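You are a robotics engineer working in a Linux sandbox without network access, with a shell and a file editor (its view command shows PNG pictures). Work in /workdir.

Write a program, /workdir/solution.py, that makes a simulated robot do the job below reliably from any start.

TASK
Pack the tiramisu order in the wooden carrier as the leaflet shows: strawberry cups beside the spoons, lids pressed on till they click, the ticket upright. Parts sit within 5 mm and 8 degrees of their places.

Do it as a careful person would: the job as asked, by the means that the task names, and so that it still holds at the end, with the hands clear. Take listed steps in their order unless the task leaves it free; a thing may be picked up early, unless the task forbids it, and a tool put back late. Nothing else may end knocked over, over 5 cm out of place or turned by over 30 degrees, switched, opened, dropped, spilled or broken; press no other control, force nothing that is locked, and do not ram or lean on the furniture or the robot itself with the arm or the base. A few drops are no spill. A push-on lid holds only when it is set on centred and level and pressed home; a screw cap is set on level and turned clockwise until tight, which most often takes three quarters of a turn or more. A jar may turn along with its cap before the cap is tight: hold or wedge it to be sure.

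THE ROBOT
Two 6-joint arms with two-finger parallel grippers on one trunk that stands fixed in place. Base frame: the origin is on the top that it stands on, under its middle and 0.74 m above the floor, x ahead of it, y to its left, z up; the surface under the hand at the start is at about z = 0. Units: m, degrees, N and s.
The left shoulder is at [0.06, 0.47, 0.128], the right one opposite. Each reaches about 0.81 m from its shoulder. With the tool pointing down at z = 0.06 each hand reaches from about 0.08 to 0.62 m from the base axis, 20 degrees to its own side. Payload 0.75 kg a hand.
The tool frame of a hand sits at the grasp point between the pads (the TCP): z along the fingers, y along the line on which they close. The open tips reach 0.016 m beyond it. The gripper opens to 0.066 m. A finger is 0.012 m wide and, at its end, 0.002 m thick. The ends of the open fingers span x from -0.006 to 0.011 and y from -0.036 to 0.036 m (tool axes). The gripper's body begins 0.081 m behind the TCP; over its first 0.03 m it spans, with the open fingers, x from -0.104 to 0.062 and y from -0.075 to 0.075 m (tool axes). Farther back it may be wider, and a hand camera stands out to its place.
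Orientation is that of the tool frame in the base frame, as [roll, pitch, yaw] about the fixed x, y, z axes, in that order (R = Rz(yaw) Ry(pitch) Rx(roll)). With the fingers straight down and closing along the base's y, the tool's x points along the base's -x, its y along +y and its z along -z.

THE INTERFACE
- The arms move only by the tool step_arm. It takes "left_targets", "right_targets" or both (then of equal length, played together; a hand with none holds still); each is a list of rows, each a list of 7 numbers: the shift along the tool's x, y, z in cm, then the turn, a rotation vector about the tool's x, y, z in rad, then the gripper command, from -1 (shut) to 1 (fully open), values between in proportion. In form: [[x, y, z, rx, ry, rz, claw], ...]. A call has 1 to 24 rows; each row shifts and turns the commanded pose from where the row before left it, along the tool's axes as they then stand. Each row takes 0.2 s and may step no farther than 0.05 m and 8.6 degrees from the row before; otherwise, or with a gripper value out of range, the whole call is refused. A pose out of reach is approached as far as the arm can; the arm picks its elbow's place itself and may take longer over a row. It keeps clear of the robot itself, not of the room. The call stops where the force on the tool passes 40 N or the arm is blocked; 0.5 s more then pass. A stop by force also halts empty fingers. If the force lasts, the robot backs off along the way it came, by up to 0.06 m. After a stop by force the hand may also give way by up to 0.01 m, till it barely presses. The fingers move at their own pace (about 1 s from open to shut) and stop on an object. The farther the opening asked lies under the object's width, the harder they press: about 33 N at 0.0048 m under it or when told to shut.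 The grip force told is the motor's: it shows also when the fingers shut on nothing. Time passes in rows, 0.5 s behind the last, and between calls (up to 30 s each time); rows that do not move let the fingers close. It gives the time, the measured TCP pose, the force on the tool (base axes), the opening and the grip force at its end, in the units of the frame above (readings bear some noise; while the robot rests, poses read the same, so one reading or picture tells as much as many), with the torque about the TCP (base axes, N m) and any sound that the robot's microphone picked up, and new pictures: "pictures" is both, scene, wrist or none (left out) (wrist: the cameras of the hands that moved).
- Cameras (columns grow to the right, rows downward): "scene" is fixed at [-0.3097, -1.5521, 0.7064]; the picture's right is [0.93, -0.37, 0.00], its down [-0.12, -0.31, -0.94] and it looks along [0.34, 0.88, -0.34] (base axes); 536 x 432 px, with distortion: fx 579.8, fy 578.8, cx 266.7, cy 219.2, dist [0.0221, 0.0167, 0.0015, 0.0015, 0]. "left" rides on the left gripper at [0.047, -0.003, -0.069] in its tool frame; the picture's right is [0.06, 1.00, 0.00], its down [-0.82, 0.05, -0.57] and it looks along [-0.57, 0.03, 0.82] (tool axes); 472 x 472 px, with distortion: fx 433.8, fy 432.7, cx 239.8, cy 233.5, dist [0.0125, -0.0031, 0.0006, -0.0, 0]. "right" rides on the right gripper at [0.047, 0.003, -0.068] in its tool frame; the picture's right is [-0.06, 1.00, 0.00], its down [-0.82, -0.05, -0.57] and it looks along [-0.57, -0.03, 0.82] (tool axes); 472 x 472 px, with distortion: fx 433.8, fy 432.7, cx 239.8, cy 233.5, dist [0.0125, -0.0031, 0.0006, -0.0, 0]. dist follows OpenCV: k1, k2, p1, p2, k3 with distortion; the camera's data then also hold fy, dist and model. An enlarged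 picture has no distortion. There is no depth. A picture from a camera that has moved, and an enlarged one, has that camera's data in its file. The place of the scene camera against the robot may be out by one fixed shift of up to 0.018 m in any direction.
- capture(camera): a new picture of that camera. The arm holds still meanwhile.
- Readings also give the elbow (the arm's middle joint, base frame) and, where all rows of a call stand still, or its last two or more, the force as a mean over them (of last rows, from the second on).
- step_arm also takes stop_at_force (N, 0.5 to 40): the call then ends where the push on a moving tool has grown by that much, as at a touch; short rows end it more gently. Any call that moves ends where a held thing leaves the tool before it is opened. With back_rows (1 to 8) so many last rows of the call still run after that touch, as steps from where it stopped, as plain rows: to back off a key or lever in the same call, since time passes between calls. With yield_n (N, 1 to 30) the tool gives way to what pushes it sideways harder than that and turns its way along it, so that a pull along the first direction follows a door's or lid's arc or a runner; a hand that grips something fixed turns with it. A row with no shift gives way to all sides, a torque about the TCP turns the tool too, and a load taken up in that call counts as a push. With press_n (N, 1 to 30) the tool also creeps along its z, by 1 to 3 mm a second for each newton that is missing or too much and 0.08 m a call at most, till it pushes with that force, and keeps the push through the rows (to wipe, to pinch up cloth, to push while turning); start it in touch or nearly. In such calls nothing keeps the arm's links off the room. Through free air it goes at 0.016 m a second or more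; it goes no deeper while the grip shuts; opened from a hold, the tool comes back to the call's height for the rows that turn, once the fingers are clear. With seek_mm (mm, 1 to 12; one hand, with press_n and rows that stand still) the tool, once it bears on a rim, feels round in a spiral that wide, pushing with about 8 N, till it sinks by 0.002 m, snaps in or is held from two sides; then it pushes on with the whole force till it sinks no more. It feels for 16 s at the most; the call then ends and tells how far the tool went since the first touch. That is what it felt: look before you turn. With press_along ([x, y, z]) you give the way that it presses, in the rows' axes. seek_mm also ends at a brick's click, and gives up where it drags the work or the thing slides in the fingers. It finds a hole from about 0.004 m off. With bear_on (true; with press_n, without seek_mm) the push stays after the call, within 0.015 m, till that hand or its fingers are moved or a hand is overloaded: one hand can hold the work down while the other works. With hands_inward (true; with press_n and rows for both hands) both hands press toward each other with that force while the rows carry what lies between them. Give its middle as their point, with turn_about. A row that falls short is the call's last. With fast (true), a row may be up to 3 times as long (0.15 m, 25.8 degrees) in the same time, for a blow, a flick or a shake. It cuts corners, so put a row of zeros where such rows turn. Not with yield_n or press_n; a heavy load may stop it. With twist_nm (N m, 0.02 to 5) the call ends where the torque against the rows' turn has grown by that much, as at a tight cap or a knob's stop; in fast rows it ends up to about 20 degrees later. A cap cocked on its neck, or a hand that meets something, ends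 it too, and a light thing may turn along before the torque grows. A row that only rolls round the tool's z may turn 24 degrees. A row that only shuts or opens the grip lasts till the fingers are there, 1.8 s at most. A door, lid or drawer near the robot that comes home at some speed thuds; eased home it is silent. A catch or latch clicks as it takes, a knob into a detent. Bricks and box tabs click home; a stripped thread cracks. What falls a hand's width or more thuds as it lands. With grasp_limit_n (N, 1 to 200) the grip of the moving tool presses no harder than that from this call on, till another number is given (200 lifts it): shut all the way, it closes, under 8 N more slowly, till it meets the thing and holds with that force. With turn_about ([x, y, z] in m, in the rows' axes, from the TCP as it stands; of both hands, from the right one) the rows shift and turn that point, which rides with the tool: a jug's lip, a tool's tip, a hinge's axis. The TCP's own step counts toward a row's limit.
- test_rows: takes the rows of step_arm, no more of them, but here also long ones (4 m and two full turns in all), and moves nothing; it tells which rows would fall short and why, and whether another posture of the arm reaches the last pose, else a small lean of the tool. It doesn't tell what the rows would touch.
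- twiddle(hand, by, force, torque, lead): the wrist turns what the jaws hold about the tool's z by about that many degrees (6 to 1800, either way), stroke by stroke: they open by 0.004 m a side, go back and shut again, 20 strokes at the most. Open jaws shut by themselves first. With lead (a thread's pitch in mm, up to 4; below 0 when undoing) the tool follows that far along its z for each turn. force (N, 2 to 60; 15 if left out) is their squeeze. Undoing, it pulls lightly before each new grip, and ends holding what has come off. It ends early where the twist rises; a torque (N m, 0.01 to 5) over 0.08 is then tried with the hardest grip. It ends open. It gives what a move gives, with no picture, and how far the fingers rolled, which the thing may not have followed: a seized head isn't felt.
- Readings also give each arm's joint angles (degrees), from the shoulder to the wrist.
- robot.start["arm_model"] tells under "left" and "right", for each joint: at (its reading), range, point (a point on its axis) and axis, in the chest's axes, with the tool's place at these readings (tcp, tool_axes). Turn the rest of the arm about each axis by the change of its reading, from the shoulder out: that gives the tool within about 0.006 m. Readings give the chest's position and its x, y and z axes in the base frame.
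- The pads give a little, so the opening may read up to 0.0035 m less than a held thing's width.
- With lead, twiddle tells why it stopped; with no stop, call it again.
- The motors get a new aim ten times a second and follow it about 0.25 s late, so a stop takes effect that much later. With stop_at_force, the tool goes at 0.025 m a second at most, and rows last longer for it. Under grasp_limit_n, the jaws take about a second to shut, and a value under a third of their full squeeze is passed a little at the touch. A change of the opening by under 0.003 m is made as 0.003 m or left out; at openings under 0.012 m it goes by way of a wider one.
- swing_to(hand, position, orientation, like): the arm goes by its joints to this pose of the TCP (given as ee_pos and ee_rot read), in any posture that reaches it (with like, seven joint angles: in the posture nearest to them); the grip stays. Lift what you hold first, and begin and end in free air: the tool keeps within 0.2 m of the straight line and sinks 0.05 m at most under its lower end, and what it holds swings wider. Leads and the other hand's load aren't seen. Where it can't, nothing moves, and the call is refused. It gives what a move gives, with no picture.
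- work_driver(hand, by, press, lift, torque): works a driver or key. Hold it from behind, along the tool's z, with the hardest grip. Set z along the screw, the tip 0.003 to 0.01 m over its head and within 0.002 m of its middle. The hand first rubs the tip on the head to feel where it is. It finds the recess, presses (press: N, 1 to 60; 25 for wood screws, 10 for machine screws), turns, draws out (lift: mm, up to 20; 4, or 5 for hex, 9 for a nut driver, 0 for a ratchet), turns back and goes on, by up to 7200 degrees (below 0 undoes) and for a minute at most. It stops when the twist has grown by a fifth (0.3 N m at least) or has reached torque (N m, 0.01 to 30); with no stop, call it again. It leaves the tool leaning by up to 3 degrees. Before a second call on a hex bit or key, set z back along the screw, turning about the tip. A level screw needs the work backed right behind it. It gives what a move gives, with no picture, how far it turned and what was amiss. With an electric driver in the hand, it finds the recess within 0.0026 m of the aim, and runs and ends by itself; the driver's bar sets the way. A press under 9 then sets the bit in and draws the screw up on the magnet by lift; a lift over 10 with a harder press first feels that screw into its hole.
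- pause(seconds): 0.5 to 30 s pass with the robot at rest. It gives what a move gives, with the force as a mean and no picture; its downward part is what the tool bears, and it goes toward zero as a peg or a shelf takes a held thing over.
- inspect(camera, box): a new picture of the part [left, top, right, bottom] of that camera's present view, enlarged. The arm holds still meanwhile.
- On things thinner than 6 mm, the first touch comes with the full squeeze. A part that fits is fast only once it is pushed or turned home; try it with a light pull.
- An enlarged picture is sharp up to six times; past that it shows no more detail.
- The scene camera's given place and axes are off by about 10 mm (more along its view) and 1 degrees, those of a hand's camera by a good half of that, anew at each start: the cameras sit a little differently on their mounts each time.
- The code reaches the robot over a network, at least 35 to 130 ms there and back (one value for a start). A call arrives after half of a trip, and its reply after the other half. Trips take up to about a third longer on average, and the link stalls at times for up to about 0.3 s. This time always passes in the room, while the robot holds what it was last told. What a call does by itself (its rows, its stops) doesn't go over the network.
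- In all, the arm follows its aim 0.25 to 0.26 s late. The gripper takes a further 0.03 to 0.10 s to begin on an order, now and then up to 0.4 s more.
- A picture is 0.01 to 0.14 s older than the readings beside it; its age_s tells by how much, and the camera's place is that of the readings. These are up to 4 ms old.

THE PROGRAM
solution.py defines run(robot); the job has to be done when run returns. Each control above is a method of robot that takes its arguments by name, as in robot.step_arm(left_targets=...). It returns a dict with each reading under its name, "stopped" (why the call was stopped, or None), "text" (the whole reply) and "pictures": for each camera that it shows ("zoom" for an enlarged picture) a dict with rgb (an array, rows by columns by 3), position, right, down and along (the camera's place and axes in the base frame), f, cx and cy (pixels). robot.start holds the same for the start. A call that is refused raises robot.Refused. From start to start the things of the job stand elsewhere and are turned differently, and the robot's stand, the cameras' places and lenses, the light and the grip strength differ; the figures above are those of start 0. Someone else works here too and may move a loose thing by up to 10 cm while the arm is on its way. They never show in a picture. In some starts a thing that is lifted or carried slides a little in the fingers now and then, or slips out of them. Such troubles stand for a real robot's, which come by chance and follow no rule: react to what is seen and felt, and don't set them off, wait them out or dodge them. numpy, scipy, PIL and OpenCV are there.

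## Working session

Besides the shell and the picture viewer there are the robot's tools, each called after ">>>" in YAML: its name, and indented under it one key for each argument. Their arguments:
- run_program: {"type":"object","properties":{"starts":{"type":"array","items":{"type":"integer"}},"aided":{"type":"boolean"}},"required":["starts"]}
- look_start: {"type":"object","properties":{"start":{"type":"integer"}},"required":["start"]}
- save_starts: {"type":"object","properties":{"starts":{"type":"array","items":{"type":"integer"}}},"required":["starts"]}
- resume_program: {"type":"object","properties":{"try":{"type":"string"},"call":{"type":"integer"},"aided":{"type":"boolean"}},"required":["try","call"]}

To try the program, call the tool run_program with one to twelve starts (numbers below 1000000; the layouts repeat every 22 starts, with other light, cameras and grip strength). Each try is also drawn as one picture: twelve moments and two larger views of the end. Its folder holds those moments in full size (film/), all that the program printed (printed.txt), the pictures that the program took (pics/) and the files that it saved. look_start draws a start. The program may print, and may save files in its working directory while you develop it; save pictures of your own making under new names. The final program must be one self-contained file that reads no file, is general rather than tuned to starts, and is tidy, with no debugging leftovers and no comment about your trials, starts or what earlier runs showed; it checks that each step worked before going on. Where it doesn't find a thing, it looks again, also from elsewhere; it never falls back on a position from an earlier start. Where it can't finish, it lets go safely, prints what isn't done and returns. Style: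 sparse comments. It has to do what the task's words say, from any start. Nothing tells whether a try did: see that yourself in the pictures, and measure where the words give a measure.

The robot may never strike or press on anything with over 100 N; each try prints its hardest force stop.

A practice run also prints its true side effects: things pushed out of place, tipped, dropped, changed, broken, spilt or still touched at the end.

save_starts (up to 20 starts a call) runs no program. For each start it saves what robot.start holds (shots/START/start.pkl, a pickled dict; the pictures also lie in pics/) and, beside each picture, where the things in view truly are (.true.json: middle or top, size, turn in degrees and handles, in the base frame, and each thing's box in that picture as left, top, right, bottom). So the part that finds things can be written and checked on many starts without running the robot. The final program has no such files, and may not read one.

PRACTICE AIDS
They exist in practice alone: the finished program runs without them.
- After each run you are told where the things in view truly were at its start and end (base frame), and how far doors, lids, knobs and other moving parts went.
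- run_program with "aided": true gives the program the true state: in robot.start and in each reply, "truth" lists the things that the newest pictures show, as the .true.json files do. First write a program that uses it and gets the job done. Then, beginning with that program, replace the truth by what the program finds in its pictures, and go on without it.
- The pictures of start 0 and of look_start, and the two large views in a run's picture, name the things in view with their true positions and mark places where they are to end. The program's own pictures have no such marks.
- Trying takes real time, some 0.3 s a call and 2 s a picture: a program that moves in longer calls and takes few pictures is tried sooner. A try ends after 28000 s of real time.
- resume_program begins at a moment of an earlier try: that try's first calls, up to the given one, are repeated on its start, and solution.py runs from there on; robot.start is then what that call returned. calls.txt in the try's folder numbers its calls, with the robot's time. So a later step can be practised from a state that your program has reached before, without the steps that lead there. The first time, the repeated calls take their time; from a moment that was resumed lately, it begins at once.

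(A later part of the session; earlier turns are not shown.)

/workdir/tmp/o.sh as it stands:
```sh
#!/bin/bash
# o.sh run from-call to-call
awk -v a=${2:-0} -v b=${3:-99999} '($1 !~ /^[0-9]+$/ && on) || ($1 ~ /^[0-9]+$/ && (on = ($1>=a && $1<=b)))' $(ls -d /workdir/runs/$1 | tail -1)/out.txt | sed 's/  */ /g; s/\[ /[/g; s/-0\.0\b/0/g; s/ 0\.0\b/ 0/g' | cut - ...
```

```bash
cd /workdir; for s in 1 2 5 7; do echo == $s; W=200 bash tmp/o.sh 020_start$s | grep -E 'TROUBLE|!!|BAD|False|Traceback|Error|didn|end,' | grep -v "snap" | head -50; done
```

```text
== 1
 67 130 fit#143 l carrie BAD 1.00/1.00 10 [-0.2 0 0.1 0 0 0] tru [3.0 1.4 0.1] y-0 t0
 109 181 fit#150 l pot ho BAD 0.55/0.55 37 [-0.3 -0.2 0.1 -0.3 0 0.1] tru [2.8 0.9 0.2] y-180 t0
 109 181 fit#151 l pot ho BAD 0.53/0.53 35 [-0.3 -0.3 -0.4 -0.3 0.4 -0.1] tru [2.9 1.1 -0.4] y180 t0
 113 191 fit#152 l pot ho BAD 0.51/0.54 34 [-0.5 -0.4 -0.9 -0.3 0.5 -0.1] tru [3.0 2.2 -0.5] y180 t0
 113 191 fit#153 l pot ho BAD 0.52/0.55 34 [-0.5 -0.3 -0.9 -0.3 0.6 -0.2] tru [3.0 2.2 -0.5] y180 t0
 113 191 fit#154 l carrie BAD 0.00/0.00 0 [0 0 0 0 0 0] tru [2.8 1.4 0] y-0 t0
 126 204 lower -> False
 127 204 fit#157 l pot ho BAD 0.20/0.22 13 [-3.4 -0.3 0.6 -0.3 2.5 0] tru [2.6 0.5 0.7] y180 t3
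 127 204 fit#158 l pot ho BAD 0.26/0.29 18 [-2.8 -0.4 3.1 -0.4 1.3 0.2] tru [2.6 0.5 3.3] y-180 t3
 127 204 fit#159 l carrie BAD 0.00/0.00 0 [0 0 0 0 0 0] tru [2.8 1.4 0] y-0 t0
 147 224 lower -> False
 148 224 fit#162 l pot ho BAD 0.23/0.23 15 [-0.8 -0.4 0.8 -0.3 -0.9 0] tru [3.0 0.5 1.8] y180 t0
 148 224 fit#163 l pot ho BAD 0.23/0.23 15 [-0.4 -0.2 2.8 -0.2 -1.9 0] tru [3.1 0.4 3.9] y180 t0
 148 224 fit#164 l carrie BAD 0.00/0.00 0 [0 0 0 0 0 0] tru [2.8 1.4 0] y-0 t0
 170 252 fit#170 r strawb BAD 0.63/0.63 12 [1.1 -1.2 -0.1 0 0 0] tru [3.5 0.5 -0.1] y-122 t0
 170 252 fit#171 r strawb BAD 0.00/0.00 0 [0.6 1.4 -0.2 0 0 0] tru [4.0 0 -0.2] y-91 t0
 170 252 fit#173 r lid BAD 0.00/0.00 0 [5.9 -4.8 0.1 0 0 0] tru [4.7 0.3 0.4] y-106 t0
 170 252 fit#174 r lid BAD 0.00/0.00 0 [-0.4 0.2 0 0 0 0] tru [-52.7 -57.7 0.2] y13 t0
 189 276 fit#183 l strawb BAD 0.17/0.17 7 [0.0 -0.1 0.2 -0.1 0.1 0] tru [3.8 3.8 -0.9] y-91 t1
 223 318 fit#190 r strawb BAD 0.47/0.67 27 [0.0 3.3 0.2 2.1 -0.1 0] tru [2.6 3.0 1.1] y-122 t1
 227 329 fit#191 r strawb BAD 0.56/0.56 32 [-0.1 -1.4 -0.5 -1.4 0.1 0] tru [1.2 2.2 -0.5] y-121 t2
 227 329 fit#192 r strawb BAD 0.54/0.54 31 [-0.2 -1.4 -0.6 -1.5 0.1 0] tru [1.1 2.2 -0.6] y-121 t2
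 279 400 fit#209 l strawb BAD 0.00/0.00 0 [0.0 0 0 0 0 0] tru [3.1 1.6 0.3] y-122 t0
 282 407 fit#212 r lid BAD 0.00/0.00 0 [3.5 4.2 0.1 0 0 0] tru [4.2 2.9 0.3] y-115 t0
 302 440 fit#216 l carrie BAD 1.00/1.00 8 [-0.6 0 0.2 0 0 0] tru [2.4 1.4 0.2] y-0 t0
 371 528 fit#234 r strawb BAD 0.00/0.00 0 [0.0 0 0 0 0 0] tru [2.3 0.3 -0.6] y-90 t0
 371 528 fit#236 r coffee BAD 0.82/0.82 18 [0.6 -0.4 0 0 0 0] tru [3.9 1.6 -0.4] y155 t0
 392 559 fit#243 r carrie BAD 1.00/1.00 16 [-0.2 0.4 -0.5 0.1 0 0] tru [2.1 1.0 -0.5] y-0 t0
 418 590 fit#248 r strawb BAD 0.00/0.00 0 [0.0 0 0 0 0 0] tru [1.7 -0.3 -0.2] y-90 t0
 418 590 fit#249 r strawb BAD 0.00/0.00 0 [0.0 0 0 0 0 0] tru [2.3 1.4 -0.3] y-122 t0
 418 590 fit#251 r coffee BAD 0.00/0.00 0 [0.0 0 0 0 0 0] tru [3.2 1.3 -0.4] y-14 t0
 421 597 fit#253 r lid BAD 0.00/0.00 0 [-0.2 15.1 0.1 0 0 0] tru [3.0 2.8 0.3] y13 t0
 421 597 fit#254 r lid BAD 0.00/0.00 0 [0.0 0 0 0 0 0] tru [75.2 -32.3 0.3] y13 t0
 438 619 fit#258 r carrie BAD 1.00/1.00 18 [-0.9 0.2 0.1 0 0.1 -0.1] tru [2.8 1.2 0.1] y-0 t0
 468 655 fit#263 r strawb BAD 0.00/0.00 0 [0.0 0 0 0 0 0] tru [2.3 0.4 -0.1] y-90 t0
 468 655 fit#264 r strawb BAD 0.00/0.00 0 [0.0 0 0 0 0 0] tru [3.0 2.1 0.2] y-122 t0
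 468 655 fit#265 r coffee BAD 0.00/0.00 0 [0.0 0 0 0 0 0] tru [2.9 0.7 0.1] y155 t0
 489 689 fit#271 r carrie BAD 1.00/1.00 19 [-1.0 0.6 -0.3 0.1 0.1 0] tru [2.8 0.8 -0.3] y-0 t0
 513 719 fit#276 r strawb BAD 0.00/0.00 0 [0.0 0 0 0 0 0] tru [2.2 0 -0.4] y-90 t0
 513 719 fit#277 r strawb BAD 0.00/0.00 0 [0.0 0 0 0 0 0] tru [2.9 1.7 -0.4] y-122 t0
 513 719 fit#278 r coffee BAD 0.00/0.00 0 [0.0 0 0 0 0 0] tru [2.7 0.3 -0.2] y155 t0
 513 719 fit#279 r coffee BAD 0.00/0.00 0 [0.0 0 0 0 0 0] tru [2.4 1.0 -0.5] y-13 t0
 553 775 fit#287 l spoon BAD 0.55/0.55 42 [0 0.6 0 -1.6 -0.2 0.5] tru [2.9 0.7 0.2] y-1 t3
 553 775 seated -> False
 633 884 fit#303 l spoon BAD 0.42/0.42 32 [-0.5 0.6 0 -1.0 -1.8 0.4] tru [6.0 -2.8 0.2] y0 t6
 633 884 seated -> False
 653 918 fit#307 l carrie BAD 0.48/0.48 42 [-0.6 0.7 0.4 0.1 0.1 0] tru [2.5 0.7 0.3] y-0 t0
 682 949 fit#311 l spoon BAD 0.29/0.29 22 [-0.1 0.3 0 -0.4 -1.4 0.1] tru [1.8 37.1 -0.1] y-0 t6
 682 949 seated -> False
 702 983 fit#315 l carrie BAD 0.27/0.27 16 [0.2 -0.2 -0.1 0 0 -0.1] tru [1.6 1.6 -0.1] y-0 t0
== 2
 107 189 fit#150 l pot ho BAD 0.53/0.53 39 [-0.3 -0.1 -1.3 0 1.0 -0.2] tru [0.0 0.3 -0.8] y180 t0
 107 189 fit#151 l pot ho BAD 0.46/0.46 34 [-0.2 -0.2 -1.8 0 0.3 -0.1] tru [0.1 0.1 -1.3] y180 t0
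 107 189 fit#152 l carrie BAD 0.70/0.70 7 [0.4 0 0.3 0 -0.1 0] tru [0.2 0.5 0.4] y-0 t0
 123 205 lower -> False
 124 205 fit#155 l pot ho BAD 0.41/0.41 32 [0.1 -1.0 -1.0 -0.8 -0.2 0.7] tru [-1.1 0.1 0.1] y-180 t1
 124 205 fit#156 l pot ho BAD 0.33/0.33 26 [-0.5 -0.7 -2.2 -0.6 0.2 0.5] tru [-1.3 -0.3 -1.1] y180 t1
 124 205 fit#157 l carrie BAD 0.50/0.50 12 [0.3 0.1 0.3 0 0 0] tru [0.3 0.6 0.3] y-0 t0
 125 205 fit#159 r pot ho BAD 0.53/0.53 121 [-2.2 0.4 1.5 -0.1 -0.9 0.4] tru [-2.2 -3.2 1.4] y180 t1
 138 220 lower -> False
 139 220 fit#160 l pot ho BAD 0.35/0.35 28 [-0.1 -0.9 -1.0 -0.8 0 0.6] tru [-1.5 0.5 -0.6] y-180 t1
 139 220 fit#161 l pot ho BAD 0.16/0.16 12 [-0.5 -0.3 -4.9 -0.3 2.3 0] tru [-1.9 1.3 -4.4] y180 t1
 139 220 fit#162 l carrie BAD 0.57/0.57 13 [0.3 0 0.2 0 0 0] tru [0.2 0.6 0.3] y-0 t0
 140 220 fit#164 r pot ho BAD 0.56/0.56 127 [-3.2 0.7 2.3 0 -0.5 0.1] tru [-2.7 -3.4 2.5] y180 t1
 157 243 fit#171 r lid BAD 1.00/1.00 12 [-1.0 -0.4 0 0 0 0] tru [-0.7 1.0 0.3] y-55 t0
 175 272 fit#175 r strawb BAD 0.25/0.82 14 [-0.1 0.2 -0.1 0.1 0 0] tru [2.4 -0.1 0.5] y124 t1
 175 272 fit#176 r strawb BAD 0.29/0.59 17 [0.1 0 -2.4 -2.2 0 0] tru [3.4 -0.2 -1.8] y124 t1
 193 293 fit#180 r carrie BAD 0.12/0.12 27 [0.1 -0.4 -0.3 -0.1 0 0] tru [16.8 -1.2 -0.3] y2 t0
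 193 293 seated -> False
 214 327 fit#185 r strawb BAD 0.59/0.85 36 [-0.7 -0.2 -0.2 -0.2 0.6 0] tru [1.0 1.4 -1.3] y-93 t1
 214 327 fit#186 r carrie BAD 0.07/0.11 6 [0.5 -0.2 -0.5 -0.1 -0.1 0] tru [17.1 -1.6 -0.5] y2 t0
 215 327 fit#187 l carrie BAD 0.16/0.20 39 [-1.0 -0.8 -0.2 0 0.1 -0.2] tru [16.4 -0.2 -0.2] y2 t0
 226 339 lower -> False
 227 339 fit#188 r strawb BAD 0.57/0.87 35 [-0.3 0.6 0.1 0.6 0.3 0] tru [1.5 1.2 -2.0] y-93 t0
 227 339 fit#189 r carrie BAD 0.06/0.08 4 [0.6 0 -0.6 -0.1 -0.1 -0.1] tru [17.2 -1.7 -0.6] y2 t0
 228 339 fit#190 l carrie BAD 0.15/0.21 36 [-1.1 -1.0 -0.1 -0.1 0.1 -0.1] tru [16.2 -0.1 -0.1] y2 t0
 247 361 fit#191 r carrie BAD 0.11/0.20 34 [-0.2 0.4 0.2 0 0 0] tru [17.6 -1.0 0.2] y2 t0
 247 361 seated -> False
 265 392 fit#196 l coffee BAD 0.45/0.45 30 [-0.9 3.1 -5.9 -1.4 -0.5 0] tru [-3.2 7.0 5.6] y137 t6
 269 402 fit#199 l carrie BAD 0.35/0.35 6 [0.3 0 0 0 0 0] tru [17.2 -1.4 0] y2 t0
 270 402 fit#200 r carrie BAD 0.11/0.20 25 [-0.9 -1.9 0 -0.2 0.1 0.1] tru [15.4 -0.3 -0.1] y2 t0
 288 424 fit#201 l carrie BAD 0.07/0.07 11 [-0.2 -0.8 -0.3 -0.1 0 -0.1] tru [16.5 -0.9 -0.3] y2 t0
 288 424 seated -> False
 291 430 fit#203 r lid BAD 0.00/0.00 0 [0 0 0 0 0 0] tru [22.9 -74.7 0.3] y77 t0
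 309 456 fit#208 r carrie BAD 0.00/0.00 0 [0.0 0 0 0 0 0] tru [17.2 -1.1 0] y2 t0
 310 456 fit#209 l carrie BAD 0.12/0.19 38 [-0.5 -1.4 -0.9 -0.1 0.1 -0.2] tru [15.8 -0.6 -0.9] y2 t0
 318 465 lower -> False
 319 465 fit#211 r carrie BAD 0.75/0.75 6 [-1.0 -0.1 0.9 0 0.1 0] tru [17.2 -0.1 0.9] y2 t0
 320 465 fit#212 l carrie BAD 0.13/0.14 39 [-0.7 -1.2 -1.0 -0.1 0.1 -0.2] tru [16.0 -0.5 -1.0] y2 t0
 342 491 fit#213 r carrie BAD 0.14/0.18 20 [-0.2 -1.0 -0.3 -0.2 0 0] tru [16.3 -0.9 -0.3] y2 t0
 342 491 seated -> False
 363 522 fit#218 r carrie BAD 0.00/0.00 0 [-0.1 0 0 0 0 0] tru [17.2 -1.0 0] y2 t0
 364 522 fit#219 l carrie BAD 0.00/0.00 0 [0 -0.6 0 -0.1 0 0] tru [16.6 -1.1 0] y2 t0
 373 533 !! step_arm stopped in row 2 (right hand): the held thing left the tool; the commanded pose is now the measured one {}
 397 563 press_on -> False
the lid didn't click
 400 567 fit#220 r carrie BAD 0.01/0.03 1 [-0.2 0.2 0.2 0 0 0] tru [23.4 -44.0 -14.8] y11 t0
 400 567 seated -> False
 403 576 fit#222 r lid BAD 0.00/0.00 0 [3.6 -5.1 0 0 0 0] tru [-1.1 1.3 0.3] y-140 t0
 420 600 fit#227 r carrie BAD 0.03/0.23 1 [0.3 -0.1 -0.4 0 -0.1 0] tru [23.1 -44.4 -15.3] y11 t0
 421 600 fit#228 l carrie BAD 0.03/0.15 3 [0 0.4 -0.2 0 0 0] tru [23.6 -44.1 -15.2] y11 t0
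== 5
 67 129 fit#141 l carrie BAD 1.00/1.00 10 [-0.4 0 0.5 0 0.1 0] tru [4.7 -5.1 0.5] y-1 t0
 89 156 fit#146 l pot ho BAD 0.05/0.05 12 [0.2 -1.2 0.4 -0.1 0 0] tru [-54.6 -10.6 0.4] y177 t0
 89 156 fit#148 l pot ho BAD 0.35/0.35 96 [-3.0 2.6 0.4 -0.1 0.1 -0.6] tru [6.7 -11.9 0.4] y-91 t0
 109 188 fit#151 l pot ho BAD 0.45/0.45 30 [-0.1 0.3 -0.3 0.3 0.8 0.2] tru [4.4 -4.6 0.1] y179 t2
 109 188 fit#152 l pot ho BAD 0.44/0.46 30 [-0.1 0.2 -0.3 0.2 0.9 0.2] tru [4.4 -4.6 0.1] y179 t2
 109 188 fit#153 l carrie BAD 0.00/0.00 0 [0 0 0 0 0 0] tru [-4.4 2.3 3.0] y-1 t0
 127 206 fit#157 l pot ho BAD 0.49/0.49 116 [0.5 2.3 0 0 -0.1 -0.1] tru [6.1 -5.2 -4.2] y179 t3
 127 206 seated -> False
 148 239 fit#165 r strawb BAD 0.44/0.92 27 [0.5 0.2 -0.1 0.1 -0.4 0] tru [6.6 -2.6 -0.5] y-52 t1
 148 239 fit#166 r carrie BAD 0.00/0.00 0 [0.0 0 0 0 0 0] tru [3.6 -3.7 0] y-1 t0
 149 239 fit#168 l strawb BAD 0.58/0.65 18 [0.2 -0.3 0.9 0 0 0] tru [7.4 -3.5 1.1] y-52 t1
 179 278 fit#176 r strawb BAD 0.60/0.73 33 [0.0 3.3 0 1.7 -0.1 0] tru [2.5 -4.0 0.6] y69 t0
 183 288 fit#177 r strawb BAD 0.22/0.76 12 [0.1 0.5 0 0.3 0 0] tru [6.9 -4.9 1.5] y70 t1
 183 288 fit#178 r strawb BAD 0.22/0.76 12 [0.1 0.6 0 0.4 0 0] tru [7.0 -4.9 1.5] y70 t1
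 183 288 fit#179 r carrie BAD 0.00/0.00 0 [0.0 0 0 0 0 0] tru [3.6 -3.7 0] y-1 t0
 197 303 fit#183 r strawb BAD 0.38/0.79 23 [-0.8 1.4 0 -0.1 0 0] tru [6.6 -5.1 0.4] y67 t0
 197 303 seated -> False
 200 311 fit#187 r lid BAD 0.00/0.00 0 [-0.3 2.1 0 0 0 0] tru [-0.1 -7.1 0.2] y84 t0
 200 311 fit#188 r lid BAD 0.29/0.29 28 [11.6 -4.9 0.4 0 -0.1 -0.4] tru [90.9 61.8 0.6] y123 t0
 200 311 fit#189 r lid BAD 0.00/0.00 0 [0.0 0 0 0 0 0] tru [-56.7 14.7 0.2] y123 t0
 200 311 fit#190 r lid BAD 0.26/0.26 25 [-34.2 -4.8 -1.3 0 0.2 -0.3] tru [93.1 61.9 -1.1] y123 t0
 219 336 fit#196 l coffee BAD 0.11/0.11 5 [0.0 0 0.1 -0.1 0.1 0] tru [6.7 -2.8 -0.9] y-0 t1
 236 359 fit#202 r lid BAD 0.00/0.00 0 [0.0 0 0 0 0 0] tru [84.9 -60.1 -21.8] y-108 t0
 255 386 fit#206 r carrie BAD 1.00/1.00 14 [-1.5 0 0.2 0 0.1 0] tru [-5.2 1.9 3.2] y-1 t0
 256 386 fit#208 l coffee BAD 0.15/0.45 3 [0.1 -0.1 0.6 -0.1 0 0] tru [6.5 -5.2 -0.3] y-108 t1
 274 411 fit#215 r lid BAD 1.00/1.00 12 [-0.1 -0.1 0 0 0 0] tru [1.1 -7.4 0.2] y123 t0
 274 411 fit#216 r lid BAD 0.00/0.00 0 [0.2 2.2 0 0 0 0] tru [4.5 -7.1 0.3] y84 t0
 274 411 fit#217 r lid BAD 0.29/0.29 23 [7.6 -2.9 0.2 0 0 -0.7] tru [90.9 59.8 0.5] y122 t0
 274 411 fit#218 r lid BAD 0.27/0.27 22 [-31.5 1.1 -0.7 0 0.1 -0.8] tru [91.8 59.8 -0.4] y122 t0
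 291 434 fit#222 r carrie BAD 0.95/0.95 18 [-0.5 0.2 -0.2 0 0 -0.1] tru [3.5 -4.1 -0.2] y-1 t0
 319 467 fit#227 r strawb BAD 0.00/0.00 0 [0.0 0 0 0 0 0] tru [4.7 -4.4 -0.2] y-51 t0
 319 467 fit#228 r strawb BAD 0.94/0.94 15 [0.0 -0.2 0 0 0 0] tru [5.6 -5.3 0] y68 t0
 340 499 fit#235 r carrie BAD 0.93/0.93 14 [-0.7 -0.2 -0.3 0 0.1 0] tru [3.9 -4.4 -0.3] y-1 t0
 365 529 fit#240 r strawb BAD 0.00/0.00 0 [0.0 0 0 0 0 0] tru [5.2 -4.2 -0.5] y-52 t0
 365 529 fit#241 r strawb BAD 0.00/0.00 0 [0 0 0 0 0 0] tru [6.2 -5.3 -0.3] y68 t0
 365 529 fit#243 r coffee BAD 0.00/0.00 0 [0.0 0 0 0 0 0] tru [4.4 -4.7 -0.3] y0 t0
 368 536 fit#245 r lid BAD 0.00/0.00 0 [0 0 0 0 0 0] tru [1.7 -3.3 0.2] y85 t0
 368 536 fit#246 r lid BAD 0.00/0.00 0 [0 0 0 0 0 0] tru [-58.3 27.7 0.2] y-158 t0
 412 592 fit#255 r strawb BAD 0.00/0.00 0 [0 0 0 0 0 0] tru [4.8 -4.7 -0.2] y-51 t0
 412 592 fit#256 r strawb BAD 0.00/0.00 0 [0.0 0 0 0 0 0] tru [5.8 -5.3 -0.1] y69 t0
 412 592 fit#258 r coffee BAD 0.00/0.00 0 [0.0 0 0 0 0 0] tru [3.4 -5.1 -0.2] y1 t0
 433 626 fit#263 r carrie BAD 1.00/1.00 12 [-1.3 0 0.3 0 0.1 0] tru [3.8 -5.0 0.3] y-1 t0
 460 657 fit#268 r strawb BAD 0.00/0.00 0 [0.0 0 0 0 0 0] tru [4.8 -5.0 0.2] y-52 t0
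 460 657 fit#269 r strawb BAD 0.00/0.00 0 [0 0 0 0 0 0] tru [5.8 -6.0 0.4] y68 t0
 460 657 fit#270 r coffee BAD 0.00/0.00 0 [0.0 0 0 0 0 0] tru [4.0 -6.3 0.2] y-108 t0
 460 657 fit#271 r coffee BAD 0.00/0.00 0 [0.0 0 0 0 0 0] tru [3.1 -5.5 0.3] y0 t0
 596 849 fit#298 l spoon BAD 0.00/0.00 0 [2.1 38.4 -1.1 20.5 -1.2 0.2] tru [28.3 -1.6 -3.3] y-0 t0
 640 909 fit#308 l carrie BAD 0.94/0.94 15 [0.0 -0.1 0.2 0 0 0] tru [3.7 -3.7 0.2] y-1 t0
 656 925 lower -> False
 666 933 lower -> False
== 7
 69 129 fit#142 l carrie BAD 1.00/1.00 15 [-0.3 -0.1 -0.1 0 0 0] tru [5.7 -0.5 -0.1] y-0 t0
 87 148 fit#146 l ice pa BAD 0.17/0.47 16 [0.7 1.7 0.1 0 -0.1 -0.3] tru [1.3 -0.3 -0.4] y-180 t0
 87 148 seated -> False
 109 182 fit#150 l pot ho BAD 0.45/0.45 25 [-1.6 -0.6 1.6 -0.9 2.8 0] tru [4.8 -0.3 2.2] y-1 t4
 109 182 fit#151 l pot ho BAD 0.31/0.31 18 [-1.8 -0.2 0.1 -0.6 3.6 0] tru [4.6 0 0.8] y-1 t4
 109 182 fit#152 l carrie BAD 0.00/0.00 0 [0.0 0 0 0 0 0] tru [-2.3 0.2 0] y1 t0
 110 182 fit#153 r carrie BAD 0.39/0.45 92 [1.0 2.1 0.2 0.1 0.1 -0.4] tru [-0.4 -0.9 0.2] y0 t0
 129 202 lower -> False
 130 202 fit#155 l carrie BAD 0.27/0.27 4 [0.4 0 0.3 0 -0.1 0] tru [-2.3 0.9 0.3] y1 t0
 131 202 fit#156 r carrie BAD 0.38/0.38 96 [0.5 -1.3 -1.3 -0.3 -0.1 -0.2] tru [-3.5 0.8 -1.3] y1 t0
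 140 211 lower -> False
 141 211 fit#158 l carrie BAD 0.29/0.29 4 [0.4 0 0.3 0 -0.1 0] tru [-2.3 0.9 0.3] y1 t0
 142 211 fit#159 r carrie BAD 0.47/0.51 147 [0.9 1.8 -0.6 0 0 -0.4] tru [-0.6 0.3 -0.6] y0 t0
 154 224 lower -> False
 155 224 fit#161 l carrie BAD 0.38/0.38 5 [0.3 0 0.3 0 -0.1 0] tru [-2.3 0.9 0.3] y1 t0
 156 224 fit#162 r carrie BAD 0.51/0.51 150 [1.1 1.3 -0.1 0 0 -0.4] tru [-1.1 0 -0.1] y0 t0
 175 243 lower -> False
 176 243 fit#164 l carrie BAD 0.30/0.30 6 [0.0 0 0 0 0 0] tru [-2.3 0.2 0] y-0 t0
 177 243 fit#165 r carrie BAD 0.45/0.52 145 [0.5 1.2 -0.3 0 0.1 -0.3] tru [-1.2 -0.3 -0.3] y-1 t0
 187 254 lower -> False
 188 254 fit#167 l carrie BAD 0.31/0.31 5 [0.0 0 0 0 0 0] tru [-2.3 0.2 0] y-0 t0
 189 254 fit#168 r carrie BAD 0.49/0.49 147 [0.2 1.3 -0.3 0 0 -0.2] tru [-1.0 0 -0.3] y-0 t0
 205 270 lower -> False
 205 270 place TROUBLE the pot holder won't go in
 243 323 fit#173 l pot ho BAD 0.53/0.53 33 [-2.9 -0.8 0.7 -0.8 4.3 0.2] tru [4.8 -0.3 0.6] y-1 t5
 243 323 fit#174 l pot ho BAD 0.46/0.48 29 [-2.7 -0.7 0.9 -0.7 4.3 0.1] tru [4.7 -0.2 0.8] y-1 t5
 243 323 fit#175 l carrie BAD 0.00/0.00 0 [0.0 0 0 0 0 0] tru [-2.3 0.2 0] y-0 t0
 244 323 fit#176 r carrie BAD 0.31/0.32 74 [0.4 0.3 -0.8 -0.1 0 -0.2] tru [-2.0 -0.2 -0.8] y-0 t0
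 263 342 lower -> False
 264 342 fit#178 l carrie BAD 0.22/0.22 5 [0 0 0 0 0 0] tru [-2.3 0.3 0] y-0 t0
 265 342 fit#179 r carrie BAD 0.45/0.46 138 [0.5 1.3 -0.1 0 0 -0.2] tru [-1.1 -0.4 -0.1] y-0 t0
 279 357 lower -> False
 280 357 fit#181 l carrie BAD 0.18/0.21 5 [0.0 0.2 0.1 0 0 0] tru [-2.1 0.2 0.1] y-0 t0
 281 357 fit#182 r carrie BAD 0.44/0.47 142 [0.4 1.2 0 0 0 -0.2] tru [-1.2 -0.3 0] y-0 t0
 294 370 lower -> False
 295 370 fit#184 l carrie BAD 0.18/0.18 6 [0.1 0 0.1 0 0 0] tru [-2.3 0.1 0.1] y-0 t0
 296 370 fit#185 r carrie BAD 0.44/0.51 143 [0.4 1.4 0 0 0 -0.2] tru [-0.9 -0.2 0] y-0 t0
 307 382 lower -> False
 308 382 fit#187 l carrie BAD 0.19/0.19 6 [0.1 0 0.1 0 0 0] tru [-2.3 0.2 0.1] y-0 t0
 309 382 fit#188 r carrie BAD 0.44/0.50 144 [0.4 2.0 -0.5 0 0 -0.2] tru [-0.4 -0.3 -0.5] y-0 t0
 326 400 lower -> False
 327 400 fit#190 l carrie BAD 0.17/0.17 6 [0.1 0 0.1 0 0 0] tru [-2.3 0.2 0.1] y-0 t0
 328 400 fit#191 r carrie BAD 0.48/0.50 152 [0.6 0.6 0.3 0 0.1 -0.2] tru [-1.8 -0.4 0.3] y-0 t0
 346 418 lower -> False
 346 418 place TROUBLE the pot holder won't go in
 386 472 fit#196 l pot ho BAD 0.55/0.55 34 [-4.6 -0.3 0.2 -0.3 6.8 0.3] tru [5.3 -0.8 -0.3] y-0 t7
 386 472 fit#197 l pot ho BAD 0.55/0.55 34 [-4.6 -0.4 0 -0.4 6.9 0.3] tru [5.3 -0.8 -0.5] y-0 t7
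 386 472 fit#198 l carrie BAD 0.00/0.00 0 [0.0 0 0 0 0 0] tru [-2.3 1.2 0] y-0 t0
 387 472 fit#199 r carrie BAD 0.32/0.36 73 [0.9 0.3 -0.8 -0.1 0 -0.1] tru [-2.0 0.3 -0.8] y-0 t0
 400 486 lower -> False
```

View /workdir/runs/020_start2/film.png

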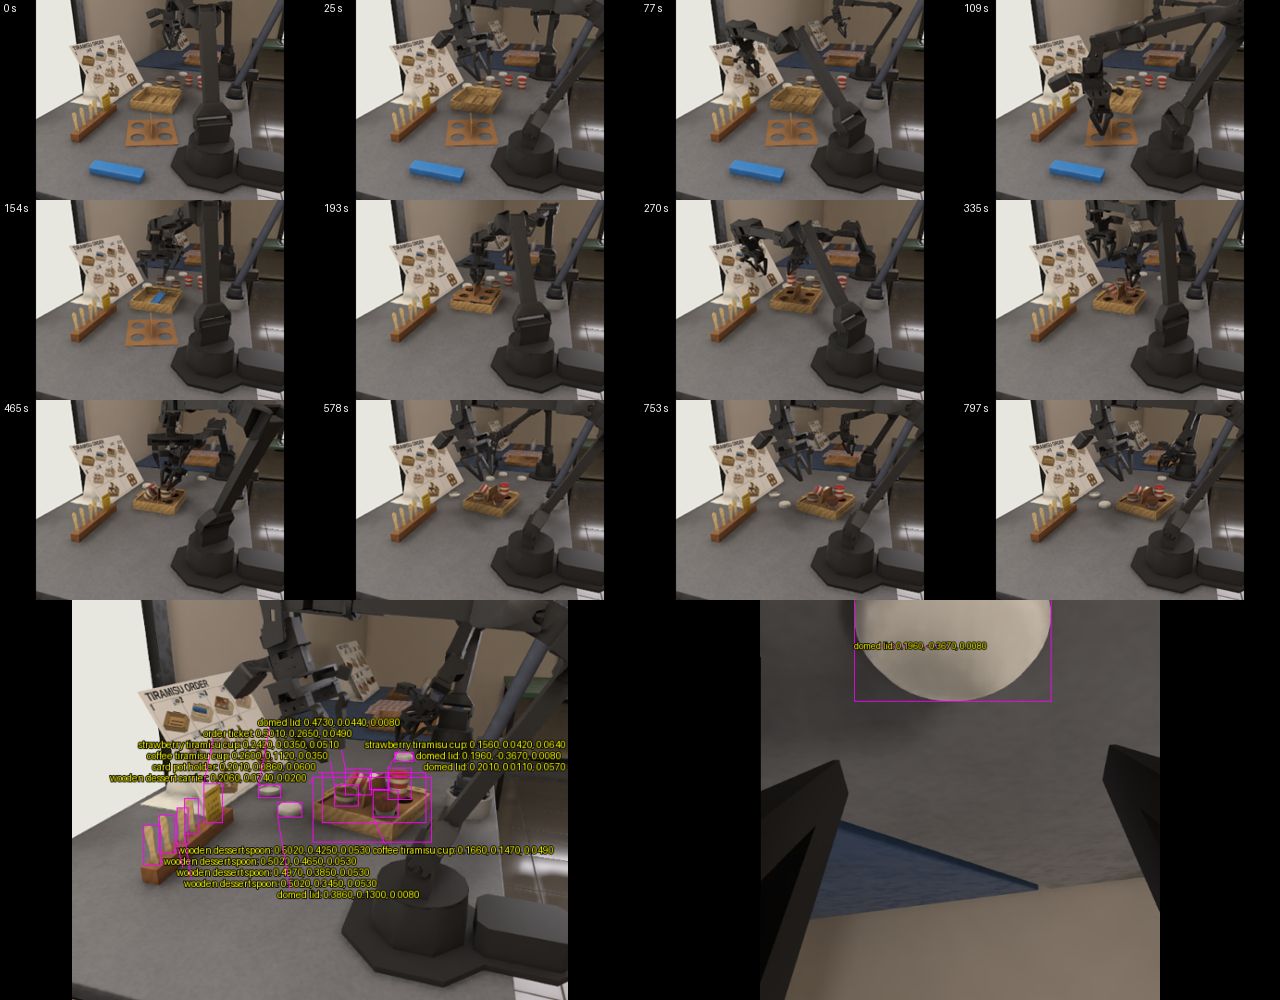

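```bash
cd /workdir; W=420 bash tmp/o.sh 020_start2 100 195; cat tmp/tr.py; python3 tmp/tr.py 020_start2 carrier,holder 140 195
```

```text
 100 175 descend gate 24: 37.7/0.5 29.4/0.6 26.9/0.2 24.0/0.5 21.3/0.9 19.5/0.9 16.7/0.7 13.2/0.9 8.5/0.4 0.2/0.3 [0.1 -0.2 0.1] [1.5 -0.6 5.4]
 101 178 shut 3.1 F 19.5
 103 180 fit#149 l pot ho OK 0.69/0.69 52 [-0.3 -0.1 0.1 -0.1 0.1 0.1] tru [1.0 1.0 1.2] y180 t0
 107 189 fit#150 l pot ho BAD 0.53/0.53 39 [-0.3 -0.1 -1.3 0 1.0 -0.2] tru [0.0 0.3 -0.8] y180 t0
 107 189 fit#151 l pot ho BAD 0.46/0.46 34 [-0.2 -0.2 -1.8 0 0.3 -0.1] tru [0.1 0.1 -1.3] y180 t0
 107 189 fit#152 l carrie BAD 0.70/0.70 7 [0.4 0 0.3 0 -0.1 0] tru [0.2 0.5 0.4] y-0 t0
 108 189 fit#153 r carrie OK 0.79/0.79 173 [0.5 0 -0.5 0 0 0] tru [0.2 0.4 -0.5] y-0 t0
 108 189 fit#154 r pot ho OK 0.70/0.71 159 [-0.2 2.0 0 0.2 0.3 -0.1] tru [-2.0 -0.4 0] y180 t0
 122 204 descend gate 9: 21.5/2.3 17.7/1.6 13.4/0.6 14.1/2.3 11.7/3.1 12.4/0.4 11.1/1.3 11.9/0.3 8.1/1.2 7.2/1.1 6.0/0.5 5.2/1.0 5.1/1.3 5.1/1.5 5.1/1.6 [0.5 0.4 -0.1] [4.2 -4.6 20.4]
 123 205 lower -> False
 124 205 fit#155 l pot ho BAD 0.41/0.41 32 [0.1 -1.0 -1.0 -0.8 -0.2 0.7] tru [-1.1 0.1 0.1] y-180 t1
 124 205 fit#156 l pot ho BAD 0.33/0.33 26 [-0.5 -0.7 -2.2 -0.6 0.2 0.5] tru [-1.3 -0.3 -1.1] y180 t1
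 124 205 fit#157 l carrie BAD 0.50/0.50 12 [0.3 0.1 0.3 0 0 0] tru [0.3 0.6 0.3] y-0 t0
 125 205 fit#158 r carrie OK 0.76/0.79 171 [0.6 0.1 -0.1 0.1 0 0] tru [0.3 0.3 -0.1] y-0 t0
 125 205 fit#159 r pot ho BAD 0.53/0.53 121 [-2.2 0.4 1.5 -0.1 -0.9 0.4] tru [-2.2 -3.2 1.4] y180 t1
 137 218 descend gate 9: 15.1/1.4 14.4/0.9 11.2/1.6 13.1/1.0 13.4/0.2 10.5/0.6 11.0/0.4 10.0/1.0 7.5/0.5 5.2/0.9 5.1/0.9 5.1/1.0 5.1/1.1 [0.4 0.2 0] [-1.3 0.7 14.0]
 138 220 lower -> False
 139 220 fit#160 l pot ho BAD 0.35/0.35 28 [-0.1 -0.9 -1.0 -0.8 0 0.6] tru [-1.5 0.5 -0.6] y-180 t1
 139 220 fit#161 l pot ho BAD 0.16/0.16 12 [-0.5 -0.3 -4.9 -0.3 2.3 0] tru [-1.9 1.3 -4.4] y180 t1
 139 220 fit#162 l carrie BAD 0.57/0.57 13 [0.3 0 0.2 0 0 0] tru [0.2 0.6 0.3] y-0 t0
 140 220 fit#163 r carrie OK 0.76/0.79 171 [0.6 0.3 -0.2 0.1 0 0] tru [0.4 0.2 -0.2] y-0 t0
 140 220 fit#164 r pot ho BAD 0.56/0.56 127 [-3.2 0.7 2.3 0 -0.5 0.1] tru [-2.7 -3.4 2.5] y180 t1
 149 229 descend gate 9: 16.5/0.4 12.2/1.5 11.8/0.9 12.8/2.0 12.6/1.3 12.3/0.4 8.4/1.8 6.1/2.1 3.0/1.3 0.6/1.1 [0.1 0 0.1] [2.4 -4.5 8.0]
 149 229 lower -> True
 151 232 seated left pot holder
 154 236 fit#165 l carrie OK 1.00/1.00 230 [0.3 0.1 0.5 0.1 0.1 -0.1] tru [0.3 0.6 0.5] y-0 t0
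 154 236 fit#166 l pot ho OK 0.75/0.75 203 [-0.6 -1.4 -0.1 0.1 -0.3 0] tru [-0.2 -0.2 0.4] y180 t0
 154 236 seated -> True
 154 236 pack strawberry cup 
 154 236 search strawberry cup
 157 243 fit#167 r strawb OK 0.85/0.85 73 [-0.1 -1.0 0 -0.1 0 0] tru [-0.4 1.4 0] y124 t0
 157 243 fit#168 r strawb OK 0.86/0.86 71 [0.2 -0.7 0.1 0 0 0] tru [-0.4 1.1 0.1] y-94 t0
 157 243 fit#169 r coffee OK 0.96/0.96 77 [1.0 -0.4 -0.6 -0.1 0.1 0] tru [2.3 1.6 -0.6] y125 t0
 157 243 fit#170 r coffee OK 0.88/0.88 74 [1.0 0.3 -0.4 -0.1 0.1 0] tru [0.7 2.3 -0.4] y135 t0
 157 243 fit#171 r lid BAD 1.00/1.00 12 [-1.0 -0.4 0 0 0 0] tru [-0.7 1.0 0.3] y-55 t0
 157 243 fit#172 r lid OK 1.00/1.00 27 [0.0 -0.9 0.1 0 0 -0.1] tru [-0.1 0.3 0.4] y4 t0
 157 243 pick right strawberry cup tilt 32 w51
 159 247 fit#173 r strawb OK 0.94/0.94 77 [-0.6 -0.3 0.6 -0.1 -0.1 0] tru [-1.1 1.2 0.6] y124 t0
 168 256 descend gate 18: 32.1/1.9 27.1/0.2 21.5/0.2 18.8/0.3 16.7/0.3 14.5/0.3 12.1/0.0 8.6/0.4 4.2/1.3 -0.2/0.7 [0.4 -0.1 0.5] [2.7 -0.2 6.5]
 169 258 shut 48.5 F 9.1
 171 260 fit#174 r strawb OK 0.61/0.71 34 [0.1 2.4 0.2 1.5 -0.1 0] tru [-1.0 2.2 1.4] y123 t0
 175 272 fit#175 r strawb BAD 0.25/0.82 14 [-0.1 0.2 -0.1 0.1 0 0] tru [2.4 -0.1 0.5] y124 t1
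 175 272 fit#176 r strawb BAD 0.29/0.59 17 [0.1 0 -2.4 -2.2 0 0] tru [3.4 -0.2 -1.8] y124 t1
 175 272 fit#177 r carrie OK 1.00/1.00 34 [0.3 0.2 0.4 0 0 -0.1] tru [0.4 0.6 0.4] y-0 t0
 176 272 fit#178 l carrie OK 0.99/0.99 203 [-0.1 0.3 -0.1 0.1 0 0] tru [0.5 1.0 0] y-0 t0
 176 272 fit#179 l strawb OK 0.61/0.63 25 [-0.1 7.8 -3.0 8.5 0.1 -0.1] tru [5.6 0.5 -3.1] y124 t1
 189 287 descend gate 29: 44.2/7.7 43.2/3.0 40.6/0.7 36.3/0.6 33.1/0.6 29.3/0.7 23.5/1.5 23.4/1.6 23.2/2.1 20.7/5.7 15.1/1.4 9.3/1.4 1.0/1.2 0.3/1.2 [0.2 -0.4 0.2] [3.9 4.4 6.6]
 189 287 lower -> True
 191 291 seated right strawberry cup
 193 293 fit#180 r carrie BAD 0.12/0.12 27 [0.1 -0.4 -0.3 -0.1 0 0] tru [16.8 -1.2 -0.3] y2 t0
 193 293 seated -> False
 193 293 pack strawberry cup 
 193 293 search strawberry cup
# tr.py RUN word from to : truth of things whose name has the word, at each picture
import pickle,sys,glob,numpy as np
L=pickle.load(open(sorted(glob.glob('/workdir/runs/'+sys.argv[1]))[-1]+'/log.pkl','rb')); last=set()
for i,(n,k,r) in enumerate(L):
    tr=r.get('truth')
    if tr and r['pictures'] and int(sys.argv[3])<=i<=int(sys.argv[4]):
        s={'%s%s t%s'%(t['name'][:3],tuple(int(round(x*1e3)) for x in t['centre']),t['tilt']) for t in (tr['things'] if isinstance(tr,dict) else tr) if any(w in t['name'] for w in sys.argv[2].split(','))}
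        if s-last: print(i,*sorted(s-last),end='; ')
        last|=s
print()
140 car(342, 80, 76) t1 woo(347, 70, 20) t0; 154 car(342, 80, 60) t0; 193 car(322, 82, 60) t0 woo(330, 72, 20) t0; 
```

```bash
cd /workdir; W=420 bash tmp/o.sh 020_start7 50 131; python3 tmp/tr.py 020_start7 carrier,holder,ice 40 135
```

```text
 51 103 fit#139 l ice pa OK 1.00/1.00 55 [0 0.2 0.5 0 0 0] tru [6.8 1.6 0.5] y180 t0
 62 114 descend gate 16: 29.8/1.8 24.7/1.8 20.5/0.4 18.8/0.6 16.3/0.5 13.9/0.8 10.8/0.7 8.1/0.6 4.3/0.5 0.9/0.6 -0.8/0.7 [0 -0.2 0.2] [2.3 0.6 5.6]
 63 116 shut 35.6 F 17.0
 65 118 fit#140 l ice pa OK 0.80/1.00 37 [0.3 0 -0.1 -0.1 -0.2 0] tru [7.1 1.4 0.2] y180 t1
 69 129 fit#141 l ice pa OK 0.66/0.85 31 [0.7 0 -0.1 0 0.2 0.1] tru [5.1 -1.1 -0.1] y180 t0
 69 129 fit#142 l carrie BAD 1.00/1.00 15 [-0.3 -0.1 -0.1 0 0 0] tru [5.7 -0.5 -0.1] y-0 t0
 70 129 fit#143 r carrie OK 1.00/1.00 242 [0.1 -0.2 0.2 0 0 0.1] tru [5.5 -0.8 0.2] y-0 t0
 70 129 fit#144 r ice pa OK 0.99/0.99 66 [-1.0 0.1 0.4 0 0 -0.1] tru [5.0 -0.2 0.5] y180 t0
 82 142 descend gate 8: 49.3/1.2 41.4/0.5 33.2/0.9 25.2/0.6 17.7/0.6 9.4/1.2 9.2/1.1 9.5/0.1 7.7/0.7 5.7/1.3 4.5/1.0 2.6/1.2 0.3/0.6 [0.0 0.1 -0.1] [-0.3 1.3 6.1]
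 82 142 lower -> True
 84 145 seated left ice pack
 87 148 fit#145 l carrie OK 0.65/0.65 141 [1.0 1.6 -0.5 0.2 -0.1 -0.2] tru [-0.8 -0.8 -0.4] y1 t0
 87 148 fit#146 l ice pa BAD 0.17/0.47 16 [0.7 1.7 0.1 0 -0.1 -0.3] tru [1.3 -0.3 -0.4] y-180 t0
 87 148 seated -> False
 87 148 pack pot holder 
 87 148 search pot holder
 90 155 fit#147 l pot ho OK 0.97/0.97 228 [0.9 0.3 1.4 0 -0.1 0] tru [6.4 0.4 1.4] y-0 t0
 90 155 pick left pot holder tilt 0 w4
 92 158 fit#148 l pot ho OK 0.95/0.95 116 [-0.5 -0.4 1.2 0 -0.1 0] tru [6.9 0.8 1.2] y-0 t0
 102 169 descend gate 24: 37.1/0.9 31.0/0.4 26.5/0.7 23.8/0.6 20.3/0.5 19.2/0.3 16.3/0.2 13.0/0.3 7.7/0.9 0.2/0.9 [-0.1 -0.3 0.1] [1.8 -1.3 6.6]
 103 171 shut 3.1 F 18.3
 105 173 fit#149 l pot ho OK 0.85/0.85 45 [-1.6 0.9 -0.1 1.3 1.7 0.1] tru [6.8 0.6 1.3] y-0 t2
 109 182 fit#150 l pot ho BAD 0.45/0.45 25 [-1.6 -0.6 1.6 -0.9 2.8 0] tru [4.8 -0.3 2.2] y-1 t4
 109 182 fit#151 l pot ho BAD 0.31/0.31 18 [-1.8 -0.2 0.1 -0.6 3.6 0] tru [4.6 0 0.8] y-1 t4
 109 182 fit#152 l carrie BAD 0.00/0.00 0 [0.0 0 0 0 0 0] tru [-2.3 0.2 0] y1 t0
 110 182 fit#153 r carrie BAD 0.39/0.45 92 [1.0 2.1 0.2 0.1 0.1 -0.4] tru [-0.4 -0.9 0.2] y0 t0
 128 200 descend gate 9: 23.7/0.9 17.0/0.1 14.2/0.3 11.2/0.6 11.1/0.9 11.8/1.1 11.9/1.1 11.2/0.9 10.1/1.5 10.2/0.9 10.3/0.6 10.3/0.6 11.8/0.3 10.4/0.7 11.3/0.2 9.5/1.2 9.4/1.2 9.4/1.2 9.3/1.6 [0.3 0.4 0] [5.3 -3.4 20.2]
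 129 202 lower -> False
 130 202 fit#154 l pot ho OK 0.62/0.62 32 [0.9 -0.6 0.6 -0.8 -0.9 0.1] tru [4.9 -0.4 0.9] y-0 t1
 130 202 fit#155 l carrie BAD 0.27/0.27 4 [0.4 0 0.3 0 -0.1 0] tru [-2.3 0.9 0.3] y1 t0
 131 202 fit#156 r carrie BAD 0.38/0.38 96 [0.5 -1.3 -1.3 -0.3 -0.1 -0.2] tru [-3.5 0.8 -1.3] y1 t0
40 car(254, 366, 29) t0 ice(474, 524, 12) t0 woo(316, 90, 20) t0; 65 ice(472, 523, 46) t1; 69 ice(311, 100, 66) t0; 87 ice(317, 98, 17) t0 woo(324, 89, 20) t0; 105 car(252, 368, 64) t2; 109 car(311, 99, 83) t4; 130 car(310, 99, 77) t1 woo(324, 88, 20) t0; 
```

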